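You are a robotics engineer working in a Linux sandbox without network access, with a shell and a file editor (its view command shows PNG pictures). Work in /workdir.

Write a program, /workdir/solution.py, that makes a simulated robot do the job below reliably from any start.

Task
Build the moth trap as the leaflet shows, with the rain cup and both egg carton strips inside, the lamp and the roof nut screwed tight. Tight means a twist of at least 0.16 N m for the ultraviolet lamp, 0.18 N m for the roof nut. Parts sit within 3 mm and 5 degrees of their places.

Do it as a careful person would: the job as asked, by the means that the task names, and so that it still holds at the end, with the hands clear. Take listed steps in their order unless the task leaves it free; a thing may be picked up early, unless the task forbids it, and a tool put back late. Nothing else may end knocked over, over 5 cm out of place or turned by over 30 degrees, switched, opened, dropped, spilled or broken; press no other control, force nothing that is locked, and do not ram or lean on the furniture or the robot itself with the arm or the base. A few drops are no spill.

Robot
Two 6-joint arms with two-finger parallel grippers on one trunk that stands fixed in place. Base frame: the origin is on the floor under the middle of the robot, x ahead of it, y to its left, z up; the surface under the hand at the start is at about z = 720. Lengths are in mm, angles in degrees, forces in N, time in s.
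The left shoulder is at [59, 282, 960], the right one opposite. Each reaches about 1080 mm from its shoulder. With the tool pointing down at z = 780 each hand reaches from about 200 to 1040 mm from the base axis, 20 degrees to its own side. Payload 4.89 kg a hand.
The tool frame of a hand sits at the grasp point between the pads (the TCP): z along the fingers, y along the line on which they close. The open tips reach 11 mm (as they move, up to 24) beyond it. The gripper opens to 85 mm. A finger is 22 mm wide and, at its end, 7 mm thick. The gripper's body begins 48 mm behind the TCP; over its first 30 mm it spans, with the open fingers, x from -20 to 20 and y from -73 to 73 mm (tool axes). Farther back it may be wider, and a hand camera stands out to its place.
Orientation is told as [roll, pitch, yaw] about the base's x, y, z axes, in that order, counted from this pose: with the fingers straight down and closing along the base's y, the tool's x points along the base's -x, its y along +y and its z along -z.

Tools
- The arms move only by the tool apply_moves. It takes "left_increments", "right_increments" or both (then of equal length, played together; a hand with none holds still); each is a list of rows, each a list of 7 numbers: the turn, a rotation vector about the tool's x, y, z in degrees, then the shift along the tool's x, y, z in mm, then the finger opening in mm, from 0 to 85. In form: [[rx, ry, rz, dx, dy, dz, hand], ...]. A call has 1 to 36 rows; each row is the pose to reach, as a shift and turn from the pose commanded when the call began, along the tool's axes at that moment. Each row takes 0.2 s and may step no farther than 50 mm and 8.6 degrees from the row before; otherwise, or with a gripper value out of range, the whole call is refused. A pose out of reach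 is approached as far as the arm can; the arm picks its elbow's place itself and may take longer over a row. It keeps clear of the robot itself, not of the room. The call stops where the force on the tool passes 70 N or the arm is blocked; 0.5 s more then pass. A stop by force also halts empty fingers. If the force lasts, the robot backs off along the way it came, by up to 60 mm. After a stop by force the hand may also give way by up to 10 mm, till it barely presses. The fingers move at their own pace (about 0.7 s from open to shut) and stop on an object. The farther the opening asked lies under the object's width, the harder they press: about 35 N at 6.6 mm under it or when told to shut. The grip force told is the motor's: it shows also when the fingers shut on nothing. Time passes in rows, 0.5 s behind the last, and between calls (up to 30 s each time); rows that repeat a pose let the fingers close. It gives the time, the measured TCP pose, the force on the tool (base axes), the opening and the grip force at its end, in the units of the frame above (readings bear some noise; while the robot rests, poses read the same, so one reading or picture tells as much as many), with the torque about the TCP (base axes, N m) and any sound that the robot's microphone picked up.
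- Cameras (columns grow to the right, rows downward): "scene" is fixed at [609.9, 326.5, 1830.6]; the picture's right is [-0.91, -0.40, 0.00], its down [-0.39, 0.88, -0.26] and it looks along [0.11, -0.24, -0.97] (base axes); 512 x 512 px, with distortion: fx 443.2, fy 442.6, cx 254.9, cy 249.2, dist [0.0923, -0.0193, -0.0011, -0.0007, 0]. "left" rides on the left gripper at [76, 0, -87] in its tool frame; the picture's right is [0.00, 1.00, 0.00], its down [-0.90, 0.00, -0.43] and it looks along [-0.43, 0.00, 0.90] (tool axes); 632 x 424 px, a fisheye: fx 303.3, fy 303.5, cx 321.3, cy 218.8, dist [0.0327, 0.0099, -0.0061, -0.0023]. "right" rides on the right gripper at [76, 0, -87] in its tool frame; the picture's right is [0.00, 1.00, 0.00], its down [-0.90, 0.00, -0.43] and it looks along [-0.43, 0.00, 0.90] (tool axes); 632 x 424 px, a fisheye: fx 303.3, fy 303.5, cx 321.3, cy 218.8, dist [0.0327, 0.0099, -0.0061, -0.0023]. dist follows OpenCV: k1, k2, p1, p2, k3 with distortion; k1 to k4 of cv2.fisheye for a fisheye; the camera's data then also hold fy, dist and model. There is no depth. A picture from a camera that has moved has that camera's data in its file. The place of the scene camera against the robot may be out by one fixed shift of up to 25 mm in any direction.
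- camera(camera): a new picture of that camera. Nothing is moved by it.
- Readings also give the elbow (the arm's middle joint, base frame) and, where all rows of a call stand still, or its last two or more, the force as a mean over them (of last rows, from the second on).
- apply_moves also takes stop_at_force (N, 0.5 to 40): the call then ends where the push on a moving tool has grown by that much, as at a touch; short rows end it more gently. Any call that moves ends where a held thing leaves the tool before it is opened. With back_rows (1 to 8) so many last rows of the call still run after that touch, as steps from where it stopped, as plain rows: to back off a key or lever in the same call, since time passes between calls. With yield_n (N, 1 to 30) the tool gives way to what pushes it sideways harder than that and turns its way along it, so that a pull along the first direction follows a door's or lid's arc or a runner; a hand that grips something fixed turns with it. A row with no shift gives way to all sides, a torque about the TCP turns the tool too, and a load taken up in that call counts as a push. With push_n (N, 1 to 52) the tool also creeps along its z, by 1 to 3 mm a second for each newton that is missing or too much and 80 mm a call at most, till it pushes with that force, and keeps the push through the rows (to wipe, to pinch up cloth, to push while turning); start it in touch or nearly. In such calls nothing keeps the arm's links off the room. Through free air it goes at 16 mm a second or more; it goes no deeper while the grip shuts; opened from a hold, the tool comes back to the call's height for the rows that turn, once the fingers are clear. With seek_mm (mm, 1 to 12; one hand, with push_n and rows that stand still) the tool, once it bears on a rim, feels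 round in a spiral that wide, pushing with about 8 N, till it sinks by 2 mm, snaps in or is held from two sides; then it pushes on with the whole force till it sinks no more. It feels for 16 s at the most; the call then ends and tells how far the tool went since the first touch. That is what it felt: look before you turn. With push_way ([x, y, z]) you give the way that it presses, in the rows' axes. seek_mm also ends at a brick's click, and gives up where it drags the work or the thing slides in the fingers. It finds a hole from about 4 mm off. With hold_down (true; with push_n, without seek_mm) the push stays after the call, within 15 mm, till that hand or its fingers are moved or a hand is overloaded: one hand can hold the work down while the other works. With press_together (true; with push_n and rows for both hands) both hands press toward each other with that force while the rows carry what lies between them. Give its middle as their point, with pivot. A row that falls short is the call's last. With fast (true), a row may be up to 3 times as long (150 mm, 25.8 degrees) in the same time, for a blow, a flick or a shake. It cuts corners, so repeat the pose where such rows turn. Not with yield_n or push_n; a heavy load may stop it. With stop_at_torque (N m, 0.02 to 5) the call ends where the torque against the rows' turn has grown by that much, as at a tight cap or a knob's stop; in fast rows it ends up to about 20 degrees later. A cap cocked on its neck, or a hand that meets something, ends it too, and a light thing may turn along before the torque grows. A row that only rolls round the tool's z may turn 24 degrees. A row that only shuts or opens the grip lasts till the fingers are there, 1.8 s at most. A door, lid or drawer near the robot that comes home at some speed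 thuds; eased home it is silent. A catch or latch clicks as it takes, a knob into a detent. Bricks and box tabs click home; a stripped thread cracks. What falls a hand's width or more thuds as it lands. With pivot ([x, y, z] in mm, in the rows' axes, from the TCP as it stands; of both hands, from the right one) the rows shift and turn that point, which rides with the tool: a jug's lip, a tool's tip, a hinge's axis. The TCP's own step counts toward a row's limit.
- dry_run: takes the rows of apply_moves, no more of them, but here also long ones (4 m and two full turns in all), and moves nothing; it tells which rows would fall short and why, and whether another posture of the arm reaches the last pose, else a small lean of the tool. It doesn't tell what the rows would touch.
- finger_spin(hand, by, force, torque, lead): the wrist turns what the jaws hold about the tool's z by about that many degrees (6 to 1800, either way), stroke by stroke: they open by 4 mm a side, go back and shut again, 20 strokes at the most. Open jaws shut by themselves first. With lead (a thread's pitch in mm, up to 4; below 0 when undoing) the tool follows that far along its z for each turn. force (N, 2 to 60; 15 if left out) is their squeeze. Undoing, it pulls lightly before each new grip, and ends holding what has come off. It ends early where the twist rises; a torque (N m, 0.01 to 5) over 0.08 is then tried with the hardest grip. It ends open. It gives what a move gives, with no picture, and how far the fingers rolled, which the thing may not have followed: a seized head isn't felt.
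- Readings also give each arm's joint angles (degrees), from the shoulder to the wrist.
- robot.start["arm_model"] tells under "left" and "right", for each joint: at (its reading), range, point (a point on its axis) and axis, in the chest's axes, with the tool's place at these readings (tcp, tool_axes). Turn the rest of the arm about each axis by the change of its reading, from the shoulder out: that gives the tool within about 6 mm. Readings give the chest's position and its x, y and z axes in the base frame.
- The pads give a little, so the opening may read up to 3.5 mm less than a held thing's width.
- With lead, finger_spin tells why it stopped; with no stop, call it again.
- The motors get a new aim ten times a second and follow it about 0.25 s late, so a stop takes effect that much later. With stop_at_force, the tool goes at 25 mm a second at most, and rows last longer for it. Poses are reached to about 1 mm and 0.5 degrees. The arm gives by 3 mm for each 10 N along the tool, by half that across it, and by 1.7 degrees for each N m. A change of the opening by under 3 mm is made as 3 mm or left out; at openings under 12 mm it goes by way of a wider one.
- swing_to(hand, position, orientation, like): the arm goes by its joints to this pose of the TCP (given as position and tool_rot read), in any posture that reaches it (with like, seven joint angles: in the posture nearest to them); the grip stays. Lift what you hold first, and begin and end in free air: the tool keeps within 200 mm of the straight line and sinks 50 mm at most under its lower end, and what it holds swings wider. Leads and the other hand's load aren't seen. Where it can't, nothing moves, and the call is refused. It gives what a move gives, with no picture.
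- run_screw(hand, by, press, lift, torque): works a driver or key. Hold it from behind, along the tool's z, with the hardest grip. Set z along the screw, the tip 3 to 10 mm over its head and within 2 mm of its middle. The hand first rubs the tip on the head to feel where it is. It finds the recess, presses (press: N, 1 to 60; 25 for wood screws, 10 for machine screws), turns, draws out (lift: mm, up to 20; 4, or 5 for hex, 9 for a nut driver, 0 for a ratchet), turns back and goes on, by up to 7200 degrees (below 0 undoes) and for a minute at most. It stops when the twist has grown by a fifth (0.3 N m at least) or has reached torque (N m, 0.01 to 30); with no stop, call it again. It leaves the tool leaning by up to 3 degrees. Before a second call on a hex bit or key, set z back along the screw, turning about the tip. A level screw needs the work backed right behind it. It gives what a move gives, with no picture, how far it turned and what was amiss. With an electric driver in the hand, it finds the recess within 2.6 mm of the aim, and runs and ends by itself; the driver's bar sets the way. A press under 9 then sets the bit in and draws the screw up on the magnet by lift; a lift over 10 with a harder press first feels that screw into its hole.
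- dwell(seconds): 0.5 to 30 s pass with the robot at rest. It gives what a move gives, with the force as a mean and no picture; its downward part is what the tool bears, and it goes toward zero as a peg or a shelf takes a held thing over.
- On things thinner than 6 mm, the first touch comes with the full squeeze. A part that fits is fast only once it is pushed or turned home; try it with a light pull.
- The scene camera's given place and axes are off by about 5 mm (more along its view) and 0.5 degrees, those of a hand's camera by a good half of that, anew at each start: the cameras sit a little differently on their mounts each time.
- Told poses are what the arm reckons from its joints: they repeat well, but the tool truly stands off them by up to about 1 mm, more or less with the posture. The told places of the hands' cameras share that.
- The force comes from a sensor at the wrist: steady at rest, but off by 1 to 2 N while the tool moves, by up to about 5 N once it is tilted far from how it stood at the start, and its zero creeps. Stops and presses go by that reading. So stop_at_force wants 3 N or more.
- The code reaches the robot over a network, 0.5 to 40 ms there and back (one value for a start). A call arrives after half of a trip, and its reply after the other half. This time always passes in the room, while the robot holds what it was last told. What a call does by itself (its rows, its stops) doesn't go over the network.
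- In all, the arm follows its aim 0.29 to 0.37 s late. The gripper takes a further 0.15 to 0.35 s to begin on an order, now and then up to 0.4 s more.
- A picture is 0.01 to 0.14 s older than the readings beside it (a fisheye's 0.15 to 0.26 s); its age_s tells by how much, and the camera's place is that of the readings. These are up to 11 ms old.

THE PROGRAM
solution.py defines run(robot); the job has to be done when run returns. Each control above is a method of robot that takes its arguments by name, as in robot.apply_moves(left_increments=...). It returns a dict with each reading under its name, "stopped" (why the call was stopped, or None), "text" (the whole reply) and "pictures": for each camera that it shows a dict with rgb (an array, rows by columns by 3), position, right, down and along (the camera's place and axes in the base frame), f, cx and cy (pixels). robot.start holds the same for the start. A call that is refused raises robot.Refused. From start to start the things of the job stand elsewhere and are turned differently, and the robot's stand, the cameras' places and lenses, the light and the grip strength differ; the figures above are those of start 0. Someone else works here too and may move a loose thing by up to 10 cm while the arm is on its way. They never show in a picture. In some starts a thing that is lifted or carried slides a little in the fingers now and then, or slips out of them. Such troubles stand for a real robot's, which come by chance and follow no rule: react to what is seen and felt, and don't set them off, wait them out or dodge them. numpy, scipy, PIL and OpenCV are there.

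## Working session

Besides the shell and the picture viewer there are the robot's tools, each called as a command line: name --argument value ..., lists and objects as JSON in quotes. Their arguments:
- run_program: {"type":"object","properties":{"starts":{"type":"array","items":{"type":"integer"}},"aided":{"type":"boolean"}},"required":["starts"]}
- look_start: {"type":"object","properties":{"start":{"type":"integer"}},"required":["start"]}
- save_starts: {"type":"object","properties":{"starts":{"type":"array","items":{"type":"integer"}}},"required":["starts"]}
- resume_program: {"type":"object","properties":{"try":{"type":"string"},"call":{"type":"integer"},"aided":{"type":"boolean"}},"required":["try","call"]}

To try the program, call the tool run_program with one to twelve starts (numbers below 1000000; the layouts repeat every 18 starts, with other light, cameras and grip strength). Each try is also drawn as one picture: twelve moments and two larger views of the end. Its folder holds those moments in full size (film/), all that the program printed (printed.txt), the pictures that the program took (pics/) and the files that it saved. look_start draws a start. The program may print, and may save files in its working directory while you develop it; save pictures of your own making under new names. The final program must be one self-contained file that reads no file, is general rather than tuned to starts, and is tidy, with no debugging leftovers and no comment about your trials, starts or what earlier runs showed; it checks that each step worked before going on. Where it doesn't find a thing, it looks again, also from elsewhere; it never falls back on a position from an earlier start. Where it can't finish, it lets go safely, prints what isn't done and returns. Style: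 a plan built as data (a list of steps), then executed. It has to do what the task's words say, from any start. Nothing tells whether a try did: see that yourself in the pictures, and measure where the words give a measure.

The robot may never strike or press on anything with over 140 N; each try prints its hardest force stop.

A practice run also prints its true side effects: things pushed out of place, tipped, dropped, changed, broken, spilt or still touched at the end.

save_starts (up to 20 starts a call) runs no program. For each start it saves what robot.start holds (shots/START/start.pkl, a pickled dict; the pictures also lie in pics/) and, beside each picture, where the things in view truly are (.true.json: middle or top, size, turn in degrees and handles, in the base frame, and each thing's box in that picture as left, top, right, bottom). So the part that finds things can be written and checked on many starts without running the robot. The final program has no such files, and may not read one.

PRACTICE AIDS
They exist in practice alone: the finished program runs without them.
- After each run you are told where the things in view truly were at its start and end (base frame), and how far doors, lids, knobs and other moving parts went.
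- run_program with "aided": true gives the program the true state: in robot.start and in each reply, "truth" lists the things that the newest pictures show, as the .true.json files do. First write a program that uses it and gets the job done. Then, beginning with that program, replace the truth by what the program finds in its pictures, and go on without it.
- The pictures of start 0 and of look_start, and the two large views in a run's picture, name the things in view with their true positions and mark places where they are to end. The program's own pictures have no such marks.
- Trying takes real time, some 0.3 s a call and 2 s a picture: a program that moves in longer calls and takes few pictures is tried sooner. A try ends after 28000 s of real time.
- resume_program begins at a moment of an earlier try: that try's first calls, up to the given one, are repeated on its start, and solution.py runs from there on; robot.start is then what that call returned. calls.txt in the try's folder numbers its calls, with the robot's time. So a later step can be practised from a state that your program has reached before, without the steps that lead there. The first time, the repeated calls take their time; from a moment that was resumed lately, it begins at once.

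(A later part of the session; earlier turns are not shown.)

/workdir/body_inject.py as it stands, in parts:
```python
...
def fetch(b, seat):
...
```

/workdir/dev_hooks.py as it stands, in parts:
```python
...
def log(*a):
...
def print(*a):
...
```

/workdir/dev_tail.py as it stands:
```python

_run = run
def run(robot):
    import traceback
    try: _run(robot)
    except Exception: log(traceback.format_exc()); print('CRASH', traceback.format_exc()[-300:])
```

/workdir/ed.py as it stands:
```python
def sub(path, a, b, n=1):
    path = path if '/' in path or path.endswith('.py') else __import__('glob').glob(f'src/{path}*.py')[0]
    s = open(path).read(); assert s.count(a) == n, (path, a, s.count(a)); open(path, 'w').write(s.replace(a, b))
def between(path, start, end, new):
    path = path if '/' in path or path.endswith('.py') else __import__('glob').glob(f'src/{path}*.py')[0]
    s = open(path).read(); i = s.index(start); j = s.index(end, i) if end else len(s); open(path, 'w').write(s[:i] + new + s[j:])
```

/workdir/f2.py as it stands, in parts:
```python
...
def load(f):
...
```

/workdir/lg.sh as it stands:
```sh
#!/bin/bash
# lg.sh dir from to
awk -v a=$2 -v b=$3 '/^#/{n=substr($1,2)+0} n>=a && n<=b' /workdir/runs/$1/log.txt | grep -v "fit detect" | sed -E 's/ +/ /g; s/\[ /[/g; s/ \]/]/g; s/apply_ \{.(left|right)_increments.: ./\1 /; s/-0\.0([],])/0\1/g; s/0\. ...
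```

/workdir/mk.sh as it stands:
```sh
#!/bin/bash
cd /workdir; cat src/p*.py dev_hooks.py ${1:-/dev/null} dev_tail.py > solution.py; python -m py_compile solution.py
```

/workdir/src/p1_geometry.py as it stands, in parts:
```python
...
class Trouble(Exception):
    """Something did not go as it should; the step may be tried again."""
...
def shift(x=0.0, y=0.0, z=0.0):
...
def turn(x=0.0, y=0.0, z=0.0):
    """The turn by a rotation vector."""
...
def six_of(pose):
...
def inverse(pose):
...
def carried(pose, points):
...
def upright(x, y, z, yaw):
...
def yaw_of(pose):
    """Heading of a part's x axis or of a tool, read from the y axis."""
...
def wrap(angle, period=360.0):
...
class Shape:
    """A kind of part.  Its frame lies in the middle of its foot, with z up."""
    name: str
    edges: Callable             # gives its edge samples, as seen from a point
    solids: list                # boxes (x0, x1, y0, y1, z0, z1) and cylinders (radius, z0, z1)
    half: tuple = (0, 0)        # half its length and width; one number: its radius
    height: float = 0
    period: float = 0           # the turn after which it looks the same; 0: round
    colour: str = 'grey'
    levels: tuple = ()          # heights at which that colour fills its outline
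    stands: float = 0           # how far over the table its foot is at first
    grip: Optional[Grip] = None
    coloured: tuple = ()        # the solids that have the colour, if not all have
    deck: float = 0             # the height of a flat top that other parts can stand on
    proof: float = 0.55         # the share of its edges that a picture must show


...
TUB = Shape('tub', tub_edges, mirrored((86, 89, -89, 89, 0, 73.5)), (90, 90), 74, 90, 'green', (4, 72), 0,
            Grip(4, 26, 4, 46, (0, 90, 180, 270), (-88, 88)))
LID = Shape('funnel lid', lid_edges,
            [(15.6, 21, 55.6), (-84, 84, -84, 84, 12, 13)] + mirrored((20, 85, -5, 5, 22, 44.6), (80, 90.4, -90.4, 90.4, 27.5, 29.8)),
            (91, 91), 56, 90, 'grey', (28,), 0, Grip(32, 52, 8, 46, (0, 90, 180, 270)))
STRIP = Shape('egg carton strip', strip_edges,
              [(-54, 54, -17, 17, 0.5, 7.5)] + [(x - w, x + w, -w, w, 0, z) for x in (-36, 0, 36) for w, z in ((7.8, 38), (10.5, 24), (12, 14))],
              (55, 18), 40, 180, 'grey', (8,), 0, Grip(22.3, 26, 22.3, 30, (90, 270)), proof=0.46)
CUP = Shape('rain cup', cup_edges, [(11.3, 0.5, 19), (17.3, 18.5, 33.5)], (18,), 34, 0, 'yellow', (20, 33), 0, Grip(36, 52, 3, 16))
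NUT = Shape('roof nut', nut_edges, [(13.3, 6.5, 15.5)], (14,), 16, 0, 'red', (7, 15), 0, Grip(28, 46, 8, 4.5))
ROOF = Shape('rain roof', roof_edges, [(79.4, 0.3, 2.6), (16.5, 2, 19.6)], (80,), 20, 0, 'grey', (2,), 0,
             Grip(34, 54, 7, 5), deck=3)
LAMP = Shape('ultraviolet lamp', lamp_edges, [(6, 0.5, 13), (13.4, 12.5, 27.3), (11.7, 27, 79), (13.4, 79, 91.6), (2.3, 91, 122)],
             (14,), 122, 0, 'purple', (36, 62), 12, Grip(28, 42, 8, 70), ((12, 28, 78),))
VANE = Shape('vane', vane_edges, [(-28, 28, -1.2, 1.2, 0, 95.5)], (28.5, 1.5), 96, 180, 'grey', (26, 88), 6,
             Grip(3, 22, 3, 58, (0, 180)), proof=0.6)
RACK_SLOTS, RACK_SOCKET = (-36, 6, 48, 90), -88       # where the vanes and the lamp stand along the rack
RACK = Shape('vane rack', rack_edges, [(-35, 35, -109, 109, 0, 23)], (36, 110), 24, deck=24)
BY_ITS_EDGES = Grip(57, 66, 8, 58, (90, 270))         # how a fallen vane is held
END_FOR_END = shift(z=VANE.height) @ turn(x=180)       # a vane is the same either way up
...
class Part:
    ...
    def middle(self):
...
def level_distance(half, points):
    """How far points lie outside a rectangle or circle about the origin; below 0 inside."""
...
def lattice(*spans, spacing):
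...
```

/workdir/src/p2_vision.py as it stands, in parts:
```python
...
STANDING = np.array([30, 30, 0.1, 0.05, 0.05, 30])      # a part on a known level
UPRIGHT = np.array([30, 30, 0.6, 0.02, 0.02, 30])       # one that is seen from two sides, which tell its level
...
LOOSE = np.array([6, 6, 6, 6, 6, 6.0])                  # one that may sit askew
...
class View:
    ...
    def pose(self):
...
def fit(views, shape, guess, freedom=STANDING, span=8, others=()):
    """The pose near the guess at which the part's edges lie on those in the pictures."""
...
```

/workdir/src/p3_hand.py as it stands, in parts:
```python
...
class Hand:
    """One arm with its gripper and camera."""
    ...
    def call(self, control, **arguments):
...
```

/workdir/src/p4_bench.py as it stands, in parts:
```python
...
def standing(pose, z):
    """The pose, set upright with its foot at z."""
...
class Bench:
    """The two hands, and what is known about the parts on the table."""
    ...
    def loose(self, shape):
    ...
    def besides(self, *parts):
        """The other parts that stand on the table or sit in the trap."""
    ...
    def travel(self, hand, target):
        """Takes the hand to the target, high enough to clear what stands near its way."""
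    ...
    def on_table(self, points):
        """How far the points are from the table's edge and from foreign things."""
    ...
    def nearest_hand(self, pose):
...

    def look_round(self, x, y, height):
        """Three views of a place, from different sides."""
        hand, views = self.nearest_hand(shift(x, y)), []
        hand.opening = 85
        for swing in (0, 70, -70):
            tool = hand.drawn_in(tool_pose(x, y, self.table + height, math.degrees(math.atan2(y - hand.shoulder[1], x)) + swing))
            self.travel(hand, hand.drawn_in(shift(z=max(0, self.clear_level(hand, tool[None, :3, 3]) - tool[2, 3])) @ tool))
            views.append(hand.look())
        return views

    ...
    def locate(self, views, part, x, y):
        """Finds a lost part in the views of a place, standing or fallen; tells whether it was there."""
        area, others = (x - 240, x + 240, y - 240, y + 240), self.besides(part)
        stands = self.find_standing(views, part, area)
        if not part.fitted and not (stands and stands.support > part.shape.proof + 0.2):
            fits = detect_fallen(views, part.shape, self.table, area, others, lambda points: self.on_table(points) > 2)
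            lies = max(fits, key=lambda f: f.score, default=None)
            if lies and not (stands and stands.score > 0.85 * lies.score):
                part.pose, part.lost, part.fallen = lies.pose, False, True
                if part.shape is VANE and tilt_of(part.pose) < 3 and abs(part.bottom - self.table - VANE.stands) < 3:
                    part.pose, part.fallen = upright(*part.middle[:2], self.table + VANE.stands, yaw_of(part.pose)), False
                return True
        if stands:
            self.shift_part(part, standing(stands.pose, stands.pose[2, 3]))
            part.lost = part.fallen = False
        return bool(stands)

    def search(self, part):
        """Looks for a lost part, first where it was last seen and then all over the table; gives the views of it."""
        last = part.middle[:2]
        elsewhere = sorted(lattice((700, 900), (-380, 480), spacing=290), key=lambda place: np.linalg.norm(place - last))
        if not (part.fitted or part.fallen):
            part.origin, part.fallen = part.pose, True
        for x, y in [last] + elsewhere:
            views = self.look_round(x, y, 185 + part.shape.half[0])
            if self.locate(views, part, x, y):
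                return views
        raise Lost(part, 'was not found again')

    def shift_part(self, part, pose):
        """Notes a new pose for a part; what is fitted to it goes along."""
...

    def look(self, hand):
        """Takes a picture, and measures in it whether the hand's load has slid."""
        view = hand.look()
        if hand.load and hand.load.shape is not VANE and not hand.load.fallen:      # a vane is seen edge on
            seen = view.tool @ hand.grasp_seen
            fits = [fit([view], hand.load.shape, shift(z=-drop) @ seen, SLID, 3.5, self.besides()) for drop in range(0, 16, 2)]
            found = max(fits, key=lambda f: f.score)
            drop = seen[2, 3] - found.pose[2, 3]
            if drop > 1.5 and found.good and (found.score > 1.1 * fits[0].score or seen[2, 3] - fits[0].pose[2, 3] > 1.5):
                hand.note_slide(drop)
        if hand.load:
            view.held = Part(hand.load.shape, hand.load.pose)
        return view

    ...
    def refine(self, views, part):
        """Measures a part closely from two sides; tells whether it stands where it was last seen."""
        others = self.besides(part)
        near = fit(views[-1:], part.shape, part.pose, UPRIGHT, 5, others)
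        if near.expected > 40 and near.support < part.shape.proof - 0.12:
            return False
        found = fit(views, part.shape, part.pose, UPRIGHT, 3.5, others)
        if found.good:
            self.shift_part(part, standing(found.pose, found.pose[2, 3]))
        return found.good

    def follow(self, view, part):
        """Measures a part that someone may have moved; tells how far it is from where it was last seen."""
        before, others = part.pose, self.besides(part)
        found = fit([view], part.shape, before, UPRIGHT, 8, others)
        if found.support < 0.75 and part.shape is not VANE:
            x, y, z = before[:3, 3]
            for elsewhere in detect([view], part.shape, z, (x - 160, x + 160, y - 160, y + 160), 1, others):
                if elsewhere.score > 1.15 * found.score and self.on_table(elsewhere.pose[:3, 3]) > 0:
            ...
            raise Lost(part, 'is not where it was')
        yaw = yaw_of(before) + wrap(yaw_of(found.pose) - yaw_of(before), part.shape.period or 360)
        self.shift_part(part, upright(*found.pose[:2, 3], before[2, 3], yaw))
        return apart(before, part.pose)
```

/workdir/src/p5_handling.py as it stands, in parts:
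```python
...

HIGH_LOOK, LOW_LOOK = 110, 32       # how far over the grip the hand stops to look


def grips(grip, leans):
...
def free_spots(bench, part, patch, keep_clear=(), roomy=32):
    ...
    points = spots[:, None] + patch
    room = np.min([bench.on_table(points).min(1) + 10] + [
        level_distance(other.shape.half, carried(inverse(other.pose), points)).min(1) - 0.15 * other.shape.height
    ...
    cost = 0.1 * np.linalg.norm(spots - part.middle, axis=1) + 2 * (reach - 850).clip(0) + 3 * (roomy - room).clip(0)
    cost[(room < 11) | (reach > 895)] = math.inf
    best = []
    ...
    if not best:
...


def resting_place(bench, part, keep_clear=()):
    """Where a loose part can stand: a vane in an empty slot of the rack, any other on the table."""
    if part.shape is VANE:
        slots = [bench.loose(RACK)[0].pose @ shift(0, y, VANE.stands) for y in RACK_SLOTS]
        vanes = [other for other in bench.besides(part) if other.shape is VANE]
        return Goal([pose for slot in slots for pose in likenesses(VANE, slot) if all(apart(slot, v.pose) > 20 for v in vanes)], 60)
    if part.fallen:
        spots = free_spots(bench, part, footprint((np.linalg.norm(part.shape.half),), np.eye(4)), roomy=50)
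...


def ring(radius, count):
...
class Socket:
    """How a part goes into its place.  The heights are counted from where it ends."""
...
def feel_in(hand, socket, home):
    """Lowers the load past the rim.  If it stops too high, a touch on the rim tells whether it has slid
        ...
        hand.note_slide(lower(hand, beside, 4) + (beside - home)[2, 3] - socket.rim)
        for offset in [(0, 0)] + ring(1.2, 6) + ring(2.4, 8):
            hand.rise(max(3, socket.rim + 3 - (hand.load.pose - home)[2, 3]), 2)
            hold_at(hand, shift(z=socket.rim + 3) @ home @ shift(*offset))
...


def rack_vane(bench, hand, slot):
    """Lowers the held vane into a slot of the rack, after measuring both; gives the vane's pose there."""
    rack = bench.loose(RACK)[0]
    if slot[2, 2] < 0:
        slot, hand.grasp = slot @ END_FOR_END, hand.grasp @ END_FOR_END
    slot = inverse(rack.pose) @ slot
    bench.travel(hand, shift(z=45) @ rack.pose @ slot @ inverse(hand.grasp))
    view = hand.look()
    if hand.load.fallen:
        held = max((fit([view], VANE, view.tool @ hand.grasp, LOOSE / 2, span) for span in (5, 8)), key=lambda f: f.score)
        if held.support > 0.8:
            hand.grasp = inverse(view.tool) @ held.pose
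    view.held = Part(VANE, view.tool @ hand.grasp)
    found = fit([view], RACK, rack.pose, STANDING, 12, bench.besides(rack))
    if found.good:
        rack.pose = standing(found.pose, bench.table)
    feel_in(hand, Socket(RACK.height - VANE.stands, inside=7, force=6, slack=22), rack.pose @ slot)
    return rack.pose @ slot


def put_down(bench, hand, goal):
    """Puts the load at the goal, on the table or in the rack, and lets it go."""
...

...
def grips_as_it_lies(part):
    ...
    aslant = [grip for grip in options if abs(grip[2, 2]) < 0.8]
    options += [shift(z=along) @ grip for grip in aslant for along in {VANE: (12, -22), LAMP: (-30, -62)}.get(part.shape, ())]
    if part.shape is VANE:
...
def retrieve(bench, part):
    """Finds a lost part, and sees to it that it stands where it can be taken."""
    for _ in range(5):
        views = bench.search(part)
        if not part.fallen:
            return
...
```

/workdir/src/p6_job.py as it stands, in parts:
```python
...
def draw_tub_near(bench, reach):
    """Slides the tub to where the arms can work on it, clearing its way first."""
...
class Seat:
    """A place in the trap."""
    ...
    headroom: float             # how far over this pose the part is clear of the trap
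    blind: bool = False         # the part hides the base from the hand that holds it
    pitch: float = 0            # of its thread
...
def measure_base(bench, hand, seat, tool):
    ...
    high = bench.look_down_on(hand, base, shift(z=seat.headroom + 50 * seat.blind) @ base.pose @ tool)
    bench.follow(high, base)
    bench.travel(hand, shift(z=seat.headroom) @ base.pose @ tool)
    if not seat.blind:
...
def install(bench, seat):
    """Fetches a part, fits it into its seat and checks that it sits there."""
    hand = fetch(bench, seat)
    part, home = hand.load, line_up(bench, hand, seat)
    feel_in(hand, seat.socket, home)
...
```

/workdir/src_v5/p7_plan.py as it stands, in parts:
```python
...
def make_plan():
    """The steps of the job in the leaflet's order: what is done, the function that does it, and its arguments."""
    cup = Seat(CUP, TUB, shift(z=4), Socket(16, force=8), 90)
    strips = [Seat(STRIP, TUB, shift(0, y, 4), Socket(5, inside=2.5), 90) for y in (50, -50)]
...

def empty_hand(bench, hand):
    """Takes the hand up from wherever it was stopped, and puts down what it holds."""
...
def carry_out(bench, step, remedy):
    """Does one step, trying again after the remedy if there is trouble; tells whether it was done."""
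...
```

```bash
cd /workdir && cat > e9.py <<'EOF'
from ed import *
# headings
sub('p4', '''    def look(self, hand):''', '''    def note_seen(self, part, pose, z):
        """Notes where a part was seen to stand; of the headings that look alike, it keeps the nearest to its last."""
        turned = wrap(yaw_of(pose) - yaw_of(part.pose), part.shape.period) if part.shape.period else 0
        self.shift_part(part, upright(*pose[:2, 3], z, yaw_of(part.pose) + turned))

    def look(self, hand):''')
sub('p4', "self.shift_part(part, standing(stands.pose, stands.pose[2, 3]))", "self.note_seen(part, stands.pose, stands.pose[2, 3])")
sub('p4', "self.shift_part(part, standing(found.pose, found.pose[2, 3]))", "self.note_seen(part, found.pose, found.pose[2, 3])")
sub('p4', '''        yaw = yaw_of(before) + wrap(yaw_of(found.pose) - yaw_of(before), part.shape.period or 360)
        self.shift_part(part, upright(*found.pose[:2, 3], before[2, 3], yaw))
''', '''        self.note_seen(part, found.pose, before[2, 3])
''')
sub('p4', "        found = fit([view], part.shape, before, UPRIGHT, 8, others)\n", "        found = max((fit([view], part.shape, before, UPRIGHT, span, others) for span in (8, 3.5)), key=lambda f: f.score)\n")
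sub('p4', "lattice((700, 900), (-380, 480), spacing=290)", "lattice((700, 900), (-520, 620), spacing=290)")
sub('p4', '''    def look_round(self''', '''    def measure_rack(self, views):
        rack = self.loose(RACK)[0]
        found = fit(views, RACK, rack.pose, STANDING, 12, self.besides(rack))
        if found.good and found.count > 50:
            self.note_seen(rack, found.pose, self.table)

    def look_round(self''')
sub('p1', "(36, 110), 24, deck=24)", "(36, 110), 24, 360, deck=24, proof=0.4)")
# keep away from what has been moved
between('p5', "    room = np.min([bench.on_table(points)", "    cost[(room < 11)", '''    others = bench.besides(part) + list(keep_clear)
    gaps = [level_distance(other.shape.half, carried(inverse(other.pose), points)).min(1) for other in others]
    room = np.min([bench.on_table(points).min(1) + 10] + [gap - 0.15 * other.shape.height for gap, other in zip(gaps, others)], axis=0)
    reach = np.linalg.norm((spots - bench.nearest_hand(part.pose).shoulder)[:, :2], axis=1)
    cost = 0.1 * np.linalg.norm(spots - part.middle, axis=1) + 2 * (reach - 850).clip(0) + 3 * (roomy - room).clip(0)
    cost += sum(10 * (150 - gap).clip(0) for gap, other in zip(gaps, others) if other.lost)     # it may now stand there
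''')
# racking
between('p5', "def rack_vane(", "def put_down(", '''def rack_vane(bench, hand, slot):
    """Lowers the held vane, one corner first, into a slot of the rack; gives the vane's pose there."""
    rack, cant = bench.loose(RACK)[0], shift(z=2) @ turn(y=4)
    if slot[2, 2] < 0:
        slot, hand.grasp = slot @ END_FOR_END, hand.grasp @ END_FOR_END
    slot = inverse(rack.pose) @ slot
    bench.travel(hand, shift(z=45) @ rack.pose @ slot @ cant @ inverse(hand.grasp))
    view = hand.look()
    if hand.load.fallen:
        held = max((fit([view], VANE, view.tool @ hand.grasp, LOOSE / 2, span) for span in (5, 8)), key=lambda f: f.score)
        if held.support > 0.8:
            hand.grasp = inverse(view.tool) @ held.pose
    view.held = Part(VANE, view.tool @ hand.grasp)
    bench.measure_rack([view])
    feel_in(hand, Socket(RACK.height - VANE.stands, inside=7, force=6, slack=22), rack.pose @ slot @ cant)
    return rack.pose @ slot


''')
sub('p5', "        for offset in [(0, 0)] + ring(1.2, 6) + ring(2.4, 8):\n", "        for offset in SPIRAL:\n")
sub('p5', "HIGH_LOOK, LOW_LOOK = 110, 32       # how far over the grip the hand stops to look\n", "HIGH_LOOK, LOW_LOOK = 110, 32       # how far over the grip the hand stops to look\nSPIRAL = [0.65 * k ** 0.5 * np.array([math.cos(2.4 * k), math.sin(2.4 * k)]) for k in range(16)]\n")
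sub('p5', "LAMP: (-30, -62)}", "LAMP: (-15, -30, -40, -50, -62)}")
sub('p5', '''    for _ in range(5):
        views = bench.search(part)
''', '''    if part.shape is VANE:
        bench.measure_rack(bench.look_round(*bench.loose(RACK)[0].middle[:2], 200))
    for _ in range(5):
        views = bench.search(part)
''')
# the tub is kept within reach
sub('p6', '''    blind: bool = False         # the part hides''', '''    reach: dict                 # what draw_tub_near must see to first
    blind: bool = False         # the part hides''')
sub('p6', '''    bench.follow(high, base)
''', '''    if bench.follow(high, base) > 15:
        raise Trouble(f'the {base.shape.name} has been moved')
''')
sub('p6', '''    hand = fetch(bench, seat)
''', '''    draw_tub_near(bench, seat.reach)
    hand = fetch(bench, seat)
''')
between('p7', "    cup = Seat(", "def empty_hand", '''    within = {CUP: 880, STRIP: 845}
    on_top = {LID: 860, LAMP: 850, VANE: 785, ROOF: 866, NUT: 866}
    cup = Seat(CUP, TUB, shift(z=4), Socket(16, force=8), 90, within)
    strips = [Seat(STRIP, TUB, shift(0, y, 4), Socket(5, inside=2.5), 90, within) for y in (50, -50)]
    lid = Seat(LID, TUB, shift(z=48), Socket(15, inside=2.5, force=38, feel=False), 45, on_top, blind=True)
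    lamp = Seat(LAMP, LID, shift(z=44), Socket(12, inside=10.5), 45, {}, pitch=3, twist=0.24)
    vanes = [Seat(VANE, LID, turn(z=angle) @ shift(51.5, 0, 30), Socket(15, force=13, slack=22), 160, {})
             for angle in (0, 90, 180, 270)]
    roof = Seat(ROOF, LAMP, shift(z=92), Socket(30), 45, {}, blind=True)
    nut = Seat(NUT, ROOF, shift(z=20), Socket(10, inside=8.5), 30, {}, pitch=1, twist=0.26)
    return [
        ('find the parts', Bench.survey),
        ('bring the tub within reach', draw_tub_near, within),
        ('find its fences', find_fences),
        ('set the rain cup on its peg', install, cup),
        *[(f'lay egg carton strip {number} in its fence', install, seat) for number, seat in enumerate(strips, 1)],
        ('press the funnel lid on', install, lid),
        ('screw the lamp in tight', install, lamp),
        *[(f'stand vane {number} in its slot', install, seat) for number, seat in enumerate(vanes, 1)],
        ('put the roof on', install, roof),
        ('screw the roof nut on tight', install, nut),
    ]


''')
sub('p1', "    period: float = 0           # the turn after which it looks the same; 0: round", "    period: float = 0           # the turn after which it looks the same; 0: round")
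EOF
python e9.py && ./mk.sh && python f2.py 031_start53:244 031_start53:250 2>&1 | grep -v "fit " | cut -c1-140
```

```text
031_start53:244
! locate ultraviolet lamp True fallen [762.3  97.3 792.6] tilt 110 6s
! choose 702 120 2s None
! choose 702 40 2s ('left', 'lean', 6, 26, 'to', array([850., 591., 733.]), 90)
  -> 
031_start53:250
! locate ultraviolet lamp True fallen [763.   97.8 792. ] tilt 107 7s
! choose 722 120 2s None
! choose 722 40 2s ('left', 'lean', 9, 26, 'to', array([850., 591., 733.]), 90)
  -> 
```

```bash
cd /workdir && cat > body_early.py <<'EOF'

CHANCE = {CUP: .3, STRIP: .25, LID: .3}
RNG, DUE, DONE, MOVES = [], [None], set(), [2]
def rng(b):
    if not RNG: RNG.append(np.random.default_rng(int(abs(b.hands[0].lens.error).sum() * 1e5)))
    return RNG[0]
def mislead(b, part, where):
    if MOVES[0] and part.shape in (TUB, CUP, STRIP, LID) and (part.shape is TUB or not part.fitted) and rng(b).random() < (0.22 if part.shape is TUB else 0.08):
        MOVES[0] -= 1; r, a = rng(b).uniform(25, 100), rng(b).uniform(0, 6.28)
        b.shift_part(part, shift(r * math.cos(a), r * math.sin(a)) @ part.pose @ turn(z=rng(b).uniform(-15, 15)))
        log('! MISLEAD', where, part.shape.name, round(r))
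_ldo = Bench.look_down_on
def ldo(self, hand, part, tool, aside=0.0):
    mislead(self, part, 'high'); return _ldo(self, hand, part, tool, aside)
Bench.look_down_on = ldo
_refine = Bench.refine
def refine(self, views, part):
    mislead(self, part, 'low'); return _refine(self, views, part)
Bench.refine = refine
_lift = lift
def lift(hand, height):
    DUE[0] = None
    _lift(hand, height)
    if not hand.load.fallen and len(DONE) < 2 and rng(BENCH[0]).random() < CHANCE.get(hand.load.shape, 0):
        DUE[0] = int(RNG[0].integers(0, 22)); DONE.add(CALLS[0])
_letgo = let_go
def let_go(hand, part):
    DUE[0] = None; _letgo(hand, part)
_play = Hand.play
def play(self, poses, **options):
    if DUE[0] is None or not self.load or options: return _play(self, poses, **options)
    if DUE[0] >= len(poses):
        DUE[0] -= len(poses) + 2; DUE[0] = max(0, DUE[0]); return _play(self, poses)
    k, DUE[0] = DUE[0], None
    poses = (poses + [poses[-1]] * 4)[:min(36, k + 4)]
    rows = [[*map(float, s[3:]), *map(float, s[:3]), float(self.opening)] for s in (six_of(inverse(self.pose) @ p) for p in poses)]
    for r in rows[k:]: r[6] = min(85., self.gap + 12)
    log('! DROP', self.load.shape.name, (poses[min(k + 2, len(poses) - 1)] @ self.grasp)[:3, 3].round())
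    return self.call('apply_moves', **{self.side + '_increments': rows})
Hand.play = play

def run(robot):
    b = Bench(robot)
    for step in make_plan()[:7]:
        if not carry_out(b, step, recover):
            print('FAILED', step[0]); break
    carry_out(b, ('clear', withdraw), unload)
EOF
./mk.sh body_early.py
```

```text
(no output)
```

run_program --starts '[56,57,58,59,60,61,62,63]' --aided true

```text
start 56: the program ran to its end; ended at 164 s after 90 calls; force stops 0; side effects: trap cup on the floor; picture: runs/032_start56/film.png
truly, at the start (base frame, mm): moth trap tub middle [838.0, 19.0, 757.0], turned 126.0 degrees; egg carton strip middle [639.0, -27.0, 740.0], turned 11.0 degrees; egg carton strip middle [643.0, -173.0, 740.0], turned 168.0 degrees; rain cup middle [631.0, -355.0, 737.0], turned -146.0 degrees; funnel lid middle [864.0, 323.0, 748.0], turned 31.0 degrees; vane middle [654.0, 368.0, 774.0], turned -80.0 degrees; vane middle [661.0, 327.0, 774.0], turned -80.0 degrees; vane middle [668.0, 285.0, 774.0], turned -80.0 degrees; vane middle [676.0, 244.0, 774.0], turned -80.0 degrees; rain roof middle [816.0, -221.0, 730.0], turned 179.0 degrees; ultraviolet lamp middle [684.0, 193.0, 793.0], turned -80.0 degrees; roof nut middle [929.0, -291.0, 728.0], turned 171.0 degrees; vane rack middle [669.0, 279.0, 732.0], turned -80.0 degrees
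truly, at the end (base frame, mm): moth trap tub middle [806.0, -25.0, 757.0], turned 97.0 degrees; egg carton strip middle [639.0, -27.0, 740.0], turned 11.0 degrees; egg carton strip middle [643.0, -173.0, 740.0], turned 168.0 degrees; rain cup middle [-120.0, 297.0, 16.0], turned -32.0 degrees; funnel lid middle [864.0, 323.0, 748.0], turned 31.0 degrees; vane middle [654.0, 368.0, 774.0], turned -80.0 degrees; vane middle [661.0, 327.0, 774.0], turned -80.0 degrees; vane middle [668.0, 285.0, 774.0], turned -81.0 degrees; vane middle [675.0, 244.0, 774.0], turned -80.0 degrees; rain roof middle [816.0, -221.0, 730.0], turned 179.0 degrees; ultraviolet lamp middle [673.0, 201.0, 796.0], turned -77.0 degrees; roof nut middle [929.0, -291.0, 728.0], turned 171.0 degrees; vane rack middle [669.0, 279.0, 732.0], turned -81.0 degrees
set the rain cup on its peg: the tub is not where it was
set the rain cup on its peg: the right arm fell short of its aim
set the rain cup on its peg: the right arm fell short of its aim
set the rain cup on its peg: the right arm fell short of its aim
set the rain cup on its peg: the right arm fell short of its aim
set the rain cup on its peg: the right arm fell short of its aim
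set the rain cup on its peg: the right arm fell short of its aim
FAILED set the rain cup on its peg
clear: the right arm fell short of its aim

start 57: the program ran to its end; ended at 432 s after 238 calls; force stops 0; side effects: none; picture: runs/032_start57/film.png
truly, at the start (base frame, mm): moth trap tub middle [893.0, -28.0, 757.0], turned 21.0 degrees; egg carton strip middle [738.0, -120.0, 740.0], turned -85.0 degrees; egg carton strip middle [745.0, -420.0, 740.0], turned 132.0 degrees; rain cup middle [880.0, -448.0, 737.0], turned 152.0 degrees; funnel lid middle [896.0, 374.0, 748.0], turned -67.0 degrees; vane middle [693.0, 369.0, 774.0], turned -87.0 degrees; vane middle [696.0, 327.0, 774.0], turned -87.0 degrees; vane middle [698.0, 285.0, 774.0], turned -87.0 degrees; vane middle [701.0, 243.0, 774.0], turned -87.0 degrees; rain roof middle [925.0, -283.0, 730.0], turned -179.0 degrees; ultraviolet lamp middle [704.0, 191.0, 793.0], turned -87.0 degrees; roof nut middle [804.0, -219.0, 728.0], turned -125.0 degrees; vane rack middle [699.0, 279.0, 732.0], turned -87.0 degrees
truly, at the end (base frame, mm): moth trap tub middle [746.0, 49.0, 757.0], turned 6.0 degrees; egg carton strip middle [738.0, 100.0, 744.0], turned -174.0 degrees; egg carton strip middle [750.0, 1.0, 744.0], turned 6.0 degrees; rain cup middle [745.0, 50.0, 741.0], turned 159.0 degrees; funnel lid middle [746.0, 49.0, 796.0], turned -84.0 degrees; vane middle [693.0, 369.0, 774.0], turned -87.0 degrees; vane middle [696.0, 327.0, 774.0], turned -87.0 degrees; vane middle [698.0, 285.0, 774.0], turned -87.0 degrees; vane middle [701.0, 243.0, 774.0], turned -87.0 degrees; rain roof middle [925.0, -283.0, 730.0], turned -179.0 degrees; ultraviolet lamp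 middle [704.0, 191.0, 793.0], turned -87.0 degrees; roof nut middle [804.0, -219.0, 728.0], turned -125.0 degrees; vane rack middle [699.0, 279.0, 732.0], turned -87.0 degrees
lay egg carton strip 2 in its fence: the tub is not where it was
lay egg carton strip 2 in its fence: the egg carton strip is not between the fingers

start 58: the program ran to its end; ended at 529 s after 286 calls; force stops 0; side effects: none; picture: runs/032_start58/film.png
truly, at the start (base frame, mm): moth trap tub middle [858.0, 44.0, 757.0], turned -76.0 degrees; egg carton strip middle [638.0, 21.0, 740.0], turned 120.0 degrees; egg carton strip middle [655.0, -315.0, 740.0], turned -177.0 degrees; rain cup middle [571.0, -429.0, 737.0], turned 153.0 degrees; funnel lid middle [888.0, 371.0, 748.0], turned 85.0 degrees; vane middle [669.0, 321.0, 774.0], turned -111.0 degrees; vane middle [654.0, 281.0, 774.0], turned -111.0 degrees; vane middle [639.0, 242.0, 774.0], turned -111.0 degrees; vane middle [624.0, 203.0, 774.0], turned -111.0 degrees; rain roof middle [832.0, -194.0, 730.0], turned 160.0 degrees; ultraviolet lamp middle [606.0, 154.0, 793.0], turned -111.0 degrees; roof nut middle [651.0, -250.0, 728.0], turned 139.0 degrees; vane rack middle [637.0, 236.0, 732.0], turned -111.0 degrees
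truly, at the end (base frame, mm): moth trap tub middle [718.0, 4.0, 757.0], turned -76.0 degrees; egg carton strip middle [767.0, 16.0, 744.0], turned 103.0 degrees; rain cup middle [718.0, 5.0, 741.0], turned -143.0 degrees; funnel lid middle [718.0, 3.0, 796.0], turned 104.0 degrees; vane middle [669.0, 321.0, 774.0], turned -111.0 degrees; vane middle [654.0, 281.0, 774.0], turned -111.0 degrees; vane middle [639.0, 242.0, 774.0], turned -111.0 degrees; vane middle [624.0, 203.0, 774.0], turned -111.0 degrees; rain roof middle [832.0, -194.0, 730.0], turned 160.0 degrees; ultraviolet lamp middle [606.0, 154.0, 793.0], turned -111.0 degrees; roof nut middle [651.0, -250.0, 728.0], turned 139.0 degrees; vane rack middle [637.0, 236.0, 732.0], turned -111.0 degrees
set the rain cup on its peg: the rain cup slipped out of the fingers

start 59: the program ran to its end; ended at 514 s after 226 calls; force stops 0; side effects: trap carton on the floor; picture: runs/032_start59/film.png
truly, at the start (base frame, mm): moth trap tub middle [876.0, 148.0, 757.0], turned -127.0 degrees; egg carton strip middle [972.0, -155.0, 740.0], turned 49.0 degrees; egg carton strip middle [711.0, -335.0, 740.0], turned 51.0 degrees; rain cup middle [614.0, -25.0, 737.0], turned 68.0 degrees; funnel lid middle [851.0, 514.0, 748.0], turned -56.0 degrees; vane middle [650.0, 558.0, 774.0], turned -94.0 degrees; vane middle [647.0, 516.0, 774.0], turned -94.0 degrees; vane middle [643.0, 475.0, 774.0], turned -94.0 degrees; vane middle [640.0, 433.0, 774.0], turned -94.0 degrees; rain roof middle [810.0, -80.0, 730.0], turned -90.0 degrees; ultraviolet lamp middle [636.0, 381.0, 793.0], turned -94.0 degrees; roof nut middle [946.0, -58.0, 728.0], turned 112.0 degrees; vane rack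 middle [643.0, 469.0, 732.0], turned -94.0 degrees
truly, at the end (base frame, mm): moth trap tub middle [716.0, 109.0, 757.0], turned -157.0 degrees; egg carton strip middle [972.0, -155.0, 740.0], turned 49.0 degrees; egg carton strip middle [321.0, -436.0, 14.0], turned 84.0 degrees; rain cup middle [716.0, 109.0, 741.0], turned 60.0 degrees; funnel lid middle [851.0, 514.0, 748.0], turned -56.0 degrees; vane middle [650.0, 558.0, 774.0], turned -94.0 degrees; vane middle [647.0, 516.0, 774.0], turned -94.0 degrees; vane middle [643.0, 475.0, 774.0], turned -94.0 degrees; vane middle [640.0, 433.0, 774.0], turned -94.0 degrees; rain roof middle [810.0, -80.0, 730.0], turned -90.0 degrees; ultraviolet lamp middle [636.0, 381.0, 793.0], turned -94.0 degrees; roof nut middle [946.0, -58.0, 728.0], turned 112.0 degrees; vane rack middle [643.0, 469.0, 732.0], turned -94.0 degrees
set the rain cup on its peg: the tub is not where it was
lay egg carton strip 1 in its fence: the egg carton strip slipped out of the fingers
lay egg carton strip 1 in its fence: the egg carton strip slipped out of the fingers
lay egg carton strip 1 in its fence: the egg carton strip cannot be reached
lay egg carton strip 1 in its fence: the egg carton strip has moved out of reach
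lay egg carton strip 1 in its fence: the egg carton strip cannot be gripped
lay egg carton strip 1 in its fence: the egg carton strip cannot be gripped
lay egg carton strip 1 in its fence: the egg carton strip cannot be gripped
FAILED lay egg carton strip 1 in its fence

start 60: the program ran to its end; ended at 451 s after 241 calls; force stops 0; side effects: none; picture: runs/032_start60/film.png
truly, at the start (base frame, mm): moth trap tub middle [941.0, 82.0, 757.0], turned 169.0 degrees; egg carton strip middle [659.0, 3.0, 740.0], turned 142.0 degrees; egg carton strip middle [838.0, -313.0, 740.0], turned -154.0 degrees; rain cup middle [632.0, -314.0, 737.0], turned -72.0 degrees; funnel lid middle [904.0, 360.0, 748.0], turned -76.0 degrees; vane middle [681.0, 355.0, 774.0], turned -104.0 degrees; vane middle [671.0, 314.0, 774.0], turned -104.0 degrees; vane middle [660.0, 273.0, 774.0], turned -104.0 degrees; vane middle [650.0, 232.0, 774.0], turned -104.0 degrees; rain roof middle [916.0, -164.0, 730.0], turned -11.0 degrees; ultraviolet lamp middle [637.0, 182.0, 793.0], turned -104.0 degrees; roof nut middle [697.0, -433.0, 728.0], turned 18.0 degrees; vane rack middle [659.0, 267.0, 732.0], turned -104.0 degrees
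truly, at the end (base frame, mm): moth trap tub middle [761.0, 65.0, 757.0], turned 140.0 degrees; egg carton strip middle [792.0, 104.0, 744.0], turned -40.0 degrees; rain cup middle [760.0, 65.0, 741.0], turned -52.0 degrees; funnel lid middle [762.0, 65.0, 796.0], turned -130.0 degrees; vane middle [681.0, 355.0, 774.0], turned -104.0 degrees; vane middle [671.0, 314.0, 774.0], turned -104.0 degrees; vane middle [660.0, 273.0, 774.0], turned -104.0 degrees; vane middle [650.0, 232.0, 774.0], turned -104.0 degrees; rain roof middle [916.0, -164.0, 730.0], turned -11.0 degrees; ultraviolet lamp middle [637.0, 182.0, 793.0], turned -104.0 degrees; roof nut middle [697.0, -433.0, 728.0], turned 18.0 degrees; vane rack middle [659.0, 267.0, 732.0], turned -104.0 degrees
lay egg carton strip 1 in its fence: the egg carton strip slipped out of the fingers

start 61: the program ran to its end; ended at 543 s after 296 calls; force stops 0; side effects: none; picture: runs/032_start61/film.png
truly, at the start (base frame, mm): moth trap tub middle [901.0, 98.0, 757.0], turned -151.0 degrees; egg carton strip middle [935.0, -345.0, 740.0], turned -88.0 degrees; egg carton strip middle [696.0, -82.0, 740.0], turned 109.0 degrees; rain cup middle [732.0, -357.0, 737.0], turned 0.0 degrees; funnel lid middle [944.0, 412.0, 748.0], turned 73.0 degrees; vane middle [726.0, 455.0, 774.0], turned -84.0 degrees; vane middle [730.0, 413.0, 774.0], turned -84.0 degrees; vane middle [735.0, 371.0, 774.0], turned -84.0 degrees; vane middle [740.0, 330.0, 774.0], turned -84.0 degrees; rain roof middle [845.0, -129.0, 730.0], turned -89.0 degrees; ultraviolet lamp middle [746.0, 278.0, 793.0], turned -84.0 degrees; roof nut middle [837.0, -263.0, 728.0], turned 13.0 degrees; vane rack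 middle [736.0, 365.0, 732.0], turned -84.0 degrees
truly, at the end (base frame, mm): moth trap tub middle [732.0, 80.0, 757.0], turned 180.0 degrees; egg carton strip middle [731.0, 131.0, 744.0], turned 0.0 degrees; egg carton strip middle [732.0, 31.0, 744.0], turned 180.0 degrees; rain cup middle [732.0, 80.0, 741.0], turned 119.0 degrees; funnel lid middle [733.0, 79.0, 796.0], turned 90.0 degrees; vane middle [726.0, 455.0, 774.0], turned -84.0 degrees; vane middle [730.0, 413.0, 774.0], turned -84.0 degrees; vane middle [735.0, 371.0, 774.0], turned -84.0 degrees; vane middle [740.0, 330.0, 774.0], turned -84.0 degrees; rain roof middle [845.0, -129.0, 730.0], turned -89.0 degrees; ultraviolet lamp middle [746.0, 278.0, 793.0], turned -84.0 degrees; roof nut middle [837.0, -263.0, 728.0], turned 13.0 degrees; vane rack middle [736.0, 365.0, 732.0], turned -84.0 degrees
set the rain cup on its peg: the rain cup slipped out of the fingers
set the rain cup on its peg: the tub is not where it was
press the funnel lid on: the funnel lid slipped out of the fingers
press the funnel lid on: the funnel lid slipped out of the fingers

start 62: the program ran to its end; ended at 285 s after 173 calls; force stops 0; side effects: none; picture: runs/032_start62/film.png
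truly, at the start (base frame, mm): moth trap tub middle [759.0, 114.0, 757.0], turned -11.0 degrees; egg carton strip middle [661.0, -71.0, 740.0], turned -2.0 degrees; egg carton strip middle [706.0, -293.0, 740.0], turned 104.0 degrees; rain cup middle [680.0, -133.0, 737.0], turned 72.0 degrees; funnel lid middle [859.0, 449.0, 748.0], turned 179.0 degrees; vane middle [658.0, 446.0, 774.0], turned -99.0 degrees; vane middle [651.0, 405.0, 774.0], turned -99.0 degrees; vane middle [644.0, 363.0, 774.0], turned -99.0 degrees; vane middle [637.0, 322.0, 774.0], turned -99.0 degrees; rain roof middle [960.0, -156.0, 730.0], turned -3.0 degrees; ultraviolet lamp middle [629.0, 271.0, 793.0], turned -99.0 degrees; roof nut middle [892.0, -301.0, 728.0], turned -93.0 degrees; vane rack middle [643.0, 357.0, 732.0], turned -99.0 degrees
truly, at the end (base frame, mm): moth trap tub middle [731.0, 79.0, 757.0], turned -11.0 degrees; egg carton strip middle [740.0, 128.0, 744.0], turned -11.0 degrees; egg carton strip middle [722.0, 31.0, 744.0], turned 169.0 degrees; rain cup middle [731.0, 80.0, 741.0], turned 91.0 degrees; funnel lid middle [732.0, 80.0, 796.0], turned 169.0 degrees; vane middle [658.0, 446.0, 774.0], turned -99.0 degrees; vane middle [651.0, 405.0, 774.0], turned -99.0 degrees; vane middle [644.0, 363.0, 774.0], turned -99.0 degrees; vane middle [637.0, 322.0, 774.0], turned -99.0 degrees; rain roof middle [960.0, -156.0, 730.0], turned -3.0 degrees; ultraviolet lamp middle [629.0, 271.0, 793.0], turned -99.0 degrees; roof nut middle [892.0, -301.0, 728.0], turned -93.0 degrees; vane rack middle [643.0, 357.0, 732.0], turned -99.0 degrees
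lay egg carton strip 1 in its fence: the egg carton strip does not keep still

start 63: the program ran to its end; ended at 833 s after 386 calls; force stops 0; side effects: none; picture: runs/032_start63/film.png
truly, at the start (base frame, mm): moth trap tub middle [831.0, 65.0, 757.0], turned 136.0 degrees; egg carton strip middle [639.0, -136.0, 740.0], turned -153.0 degrees; egg carton strip middle [656.0, -331.0, 740.0], turned 99.0 degrees; rain cup middle [803.0, -356.0, 737.0], turned 40.0 degrees; funnel lid middle [887.0, 375.0, 748.0], turned 158.0 degrees; vane middle [675.0, 467.0, 774.0], turned -82.0 degrees; vane middle [681.0, 426.0, 774.0], turned -82.0 degrees; vane middle [686.0, 384.0, 774.0], turned -82.0 degrees; vane middle [692.0, 343.0, 774.0], turned -82.0 degrees; rain roof middle [851.0, -210.0, 730.0], turned -158.0 degrees; ultraviolet lamp middle [699.0, 291.0, 793.0], turned -82.0 degrees; roof nut middle [613.0, 40.0, 728.0], turned -71.0 degrees; vane rack middle [687.0, 378.0, 732.0], turned -82.0 degrees
truly, at the end (base frame, mm): moth trap tub middle [761.0, 80.0, 757.0], turned 121.0 degrees; egg carton strip middle [805.0, 104.0, 744.0], turned 121.0 degrees; rain cup middle [761.0, 79.0, 741.0], turned 45.0 degrees; funnel lid middle [762.0, 80.0, 796.0], turned 121.0 degrees; vane middle [675.0, 467.0, 774.0], turned -82.0 degrees; vane middle [681.0, 426.0, 774.0], turned -82.0 degrees; vane middle [686.0, 384.0, 774.0], turned -82.0 degrees; vane middle [692.0, 343.0, 774.0], turned -82.0 degrees; rain roof middle [851.0, -210.0, 730.0], turned -158.0 degrees; ultraviolet lamp middle [699.0, 291.0, 793.0], turned -82.0 degrees; roof nut middle [613.0, 40.0, 728.0], turned -71.0 degrees; vane rack middle [687.0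, 378.0, 732.0], turned -82.0 degrees
set the rain cup on its peg: the tub is not where it was
lay egg carton strip 2 in its fence: the egg carton strip slipped out of the fingers
lay egg carton strip 2 in its fence: the egg carton strip cannot be reached
lay egg carton strip 2 in its fence: the egg carton strip cannot be reached
lay egg carton strip 2 in its fence: the egg carton strip cannot be reached
lay egg carton strip 2 in its fence: the egg carton strip cannot be reached
press the funnel lid on: the funnel lid slipped out of the fingers
```

```bash
cd /workdir && wc -l src/p*.py && cat mk.sh ev.sh && cat body_early.py
```

```text
  452 src/p1_geometry.py
  457 src/p2_vision.py
  141 src/p3_hand.py
  267 src/p4_bench.py
  396 src/p5_handling.py
  202 src/p6_job.py
   91 src/p7_plan.py
 2006 total
#!/bin/bash
cd /workdir; cat src/p*.py dev_hooks.py ${1:-/dev/null} dev_tail.py > solution.py; python -m py_compile solution.py
#!/bin/bash
# ev.sh dir [from to] : event lines, repeats dropped
/workdir/lg.sh $1 ${2:-0} ${3:-9999} 260 | awk '/^#/{n=$1} /^!|^=====.*trouble/{k=$0; sub(/ [0-9]+s$/,"",k); if(!(k in s)){s[k]=1; print n, $0}}' | grep -v 'truth\|=====' | cut -c1-${4:-150}

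CHANCE = {CUP: .3, STRIP: .25, LID: .3}
RNG, DUE, DONE, MOVES = [], [None], set(), [2]
def rng(b):
    if not RNG: RNG.append(np.random.default_rng(int(abs(b.hands[0].lens.error).sum() * 1e5)))
    return RNG[0]
def mislead(b, part, where):
    if MOVES[0] and part.shape in (TUB, CUP, STRIP, LID) and (part.shape is TUB or not part.fitted) and rng(b).random() < (0.22 if part.shape is TUB else 0.08):
        MOVES[0] -= 1; r, a = rng(b).uniform(25, 100), rng(b).uniform(0, 6.28)
        b.shift_part(part, shift(r * math.cos(a), r * math.sin(a)) @ part.pose @ turn(z=rng(b).uniform(-15, 15)))
        log('! MISLEAD', where, part.shape.name, round(r))
_ldo = Bench.look_down_on
def ldo(self, hand, part, tool, aside=0.0):
    mislead(self, part, 'high'); return _ldo(self, hand, part, tool, aside)
Bench.look_down_on = ldo
_refine = Bench.refine
def refine(self, views, part):
    mislead(self, part, 'low'); return _refine(self, views, part)
Bench.refine = refine
_lift = lift
def lift(hand, height):
    DUE[0] = None
    _lift(hand, height)
    if not hand.load.fallen and len(DONE) < 2 and rng(BENCH[0]).random() < CHANCE.get(hand.load.shape, 0):
        DUE[0] = int(RNG[0].integers(0, 22)); DONE.add(CALLS[0])
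_letgo = let_go
def let_go(hand, part):
    DUE[0] = None; _letgo(hand, part)
_play = Hand.play
def play(self, poses, **options):
    if DUE[0] is None or not self.load or options: return _play(self, poses, **options)
    if DUE[0] >= len(poses):
        DUE[0] -= len(poses) + 2; DUE[0] = max(0, DUE[0]); return _play(self, poses)
    k, DUE[0] = DUE[0], None
    poses = (poses + [poses[-1]] * 4)[:min(36, k + 4)]
    rows = [[*map(float, s[3:]), *map(float, s[:3]), float(self.opening)] for s in (six_of(inverse(self.pose) @ p) for p in poses)]
    for r in rows[k:]: r[6] = min(85., self.gap + 12)
    log('! DROP', self.load.shape.name, (poses[min(k + 2, len(poses) - 1)] @ self.grasp)[:3, 3].round())
    return self.call('apply_moves', **{self.side + '_increments': rows})
Hand.play = play

def run(robot):
    b = Bench(robot)
    for step in make_plan()[:7]:
        if not carry_out(b, step, recover):
            print('FAILED', step[0]); break
    carry_out(b, ('clear', withdraw), unload)
```

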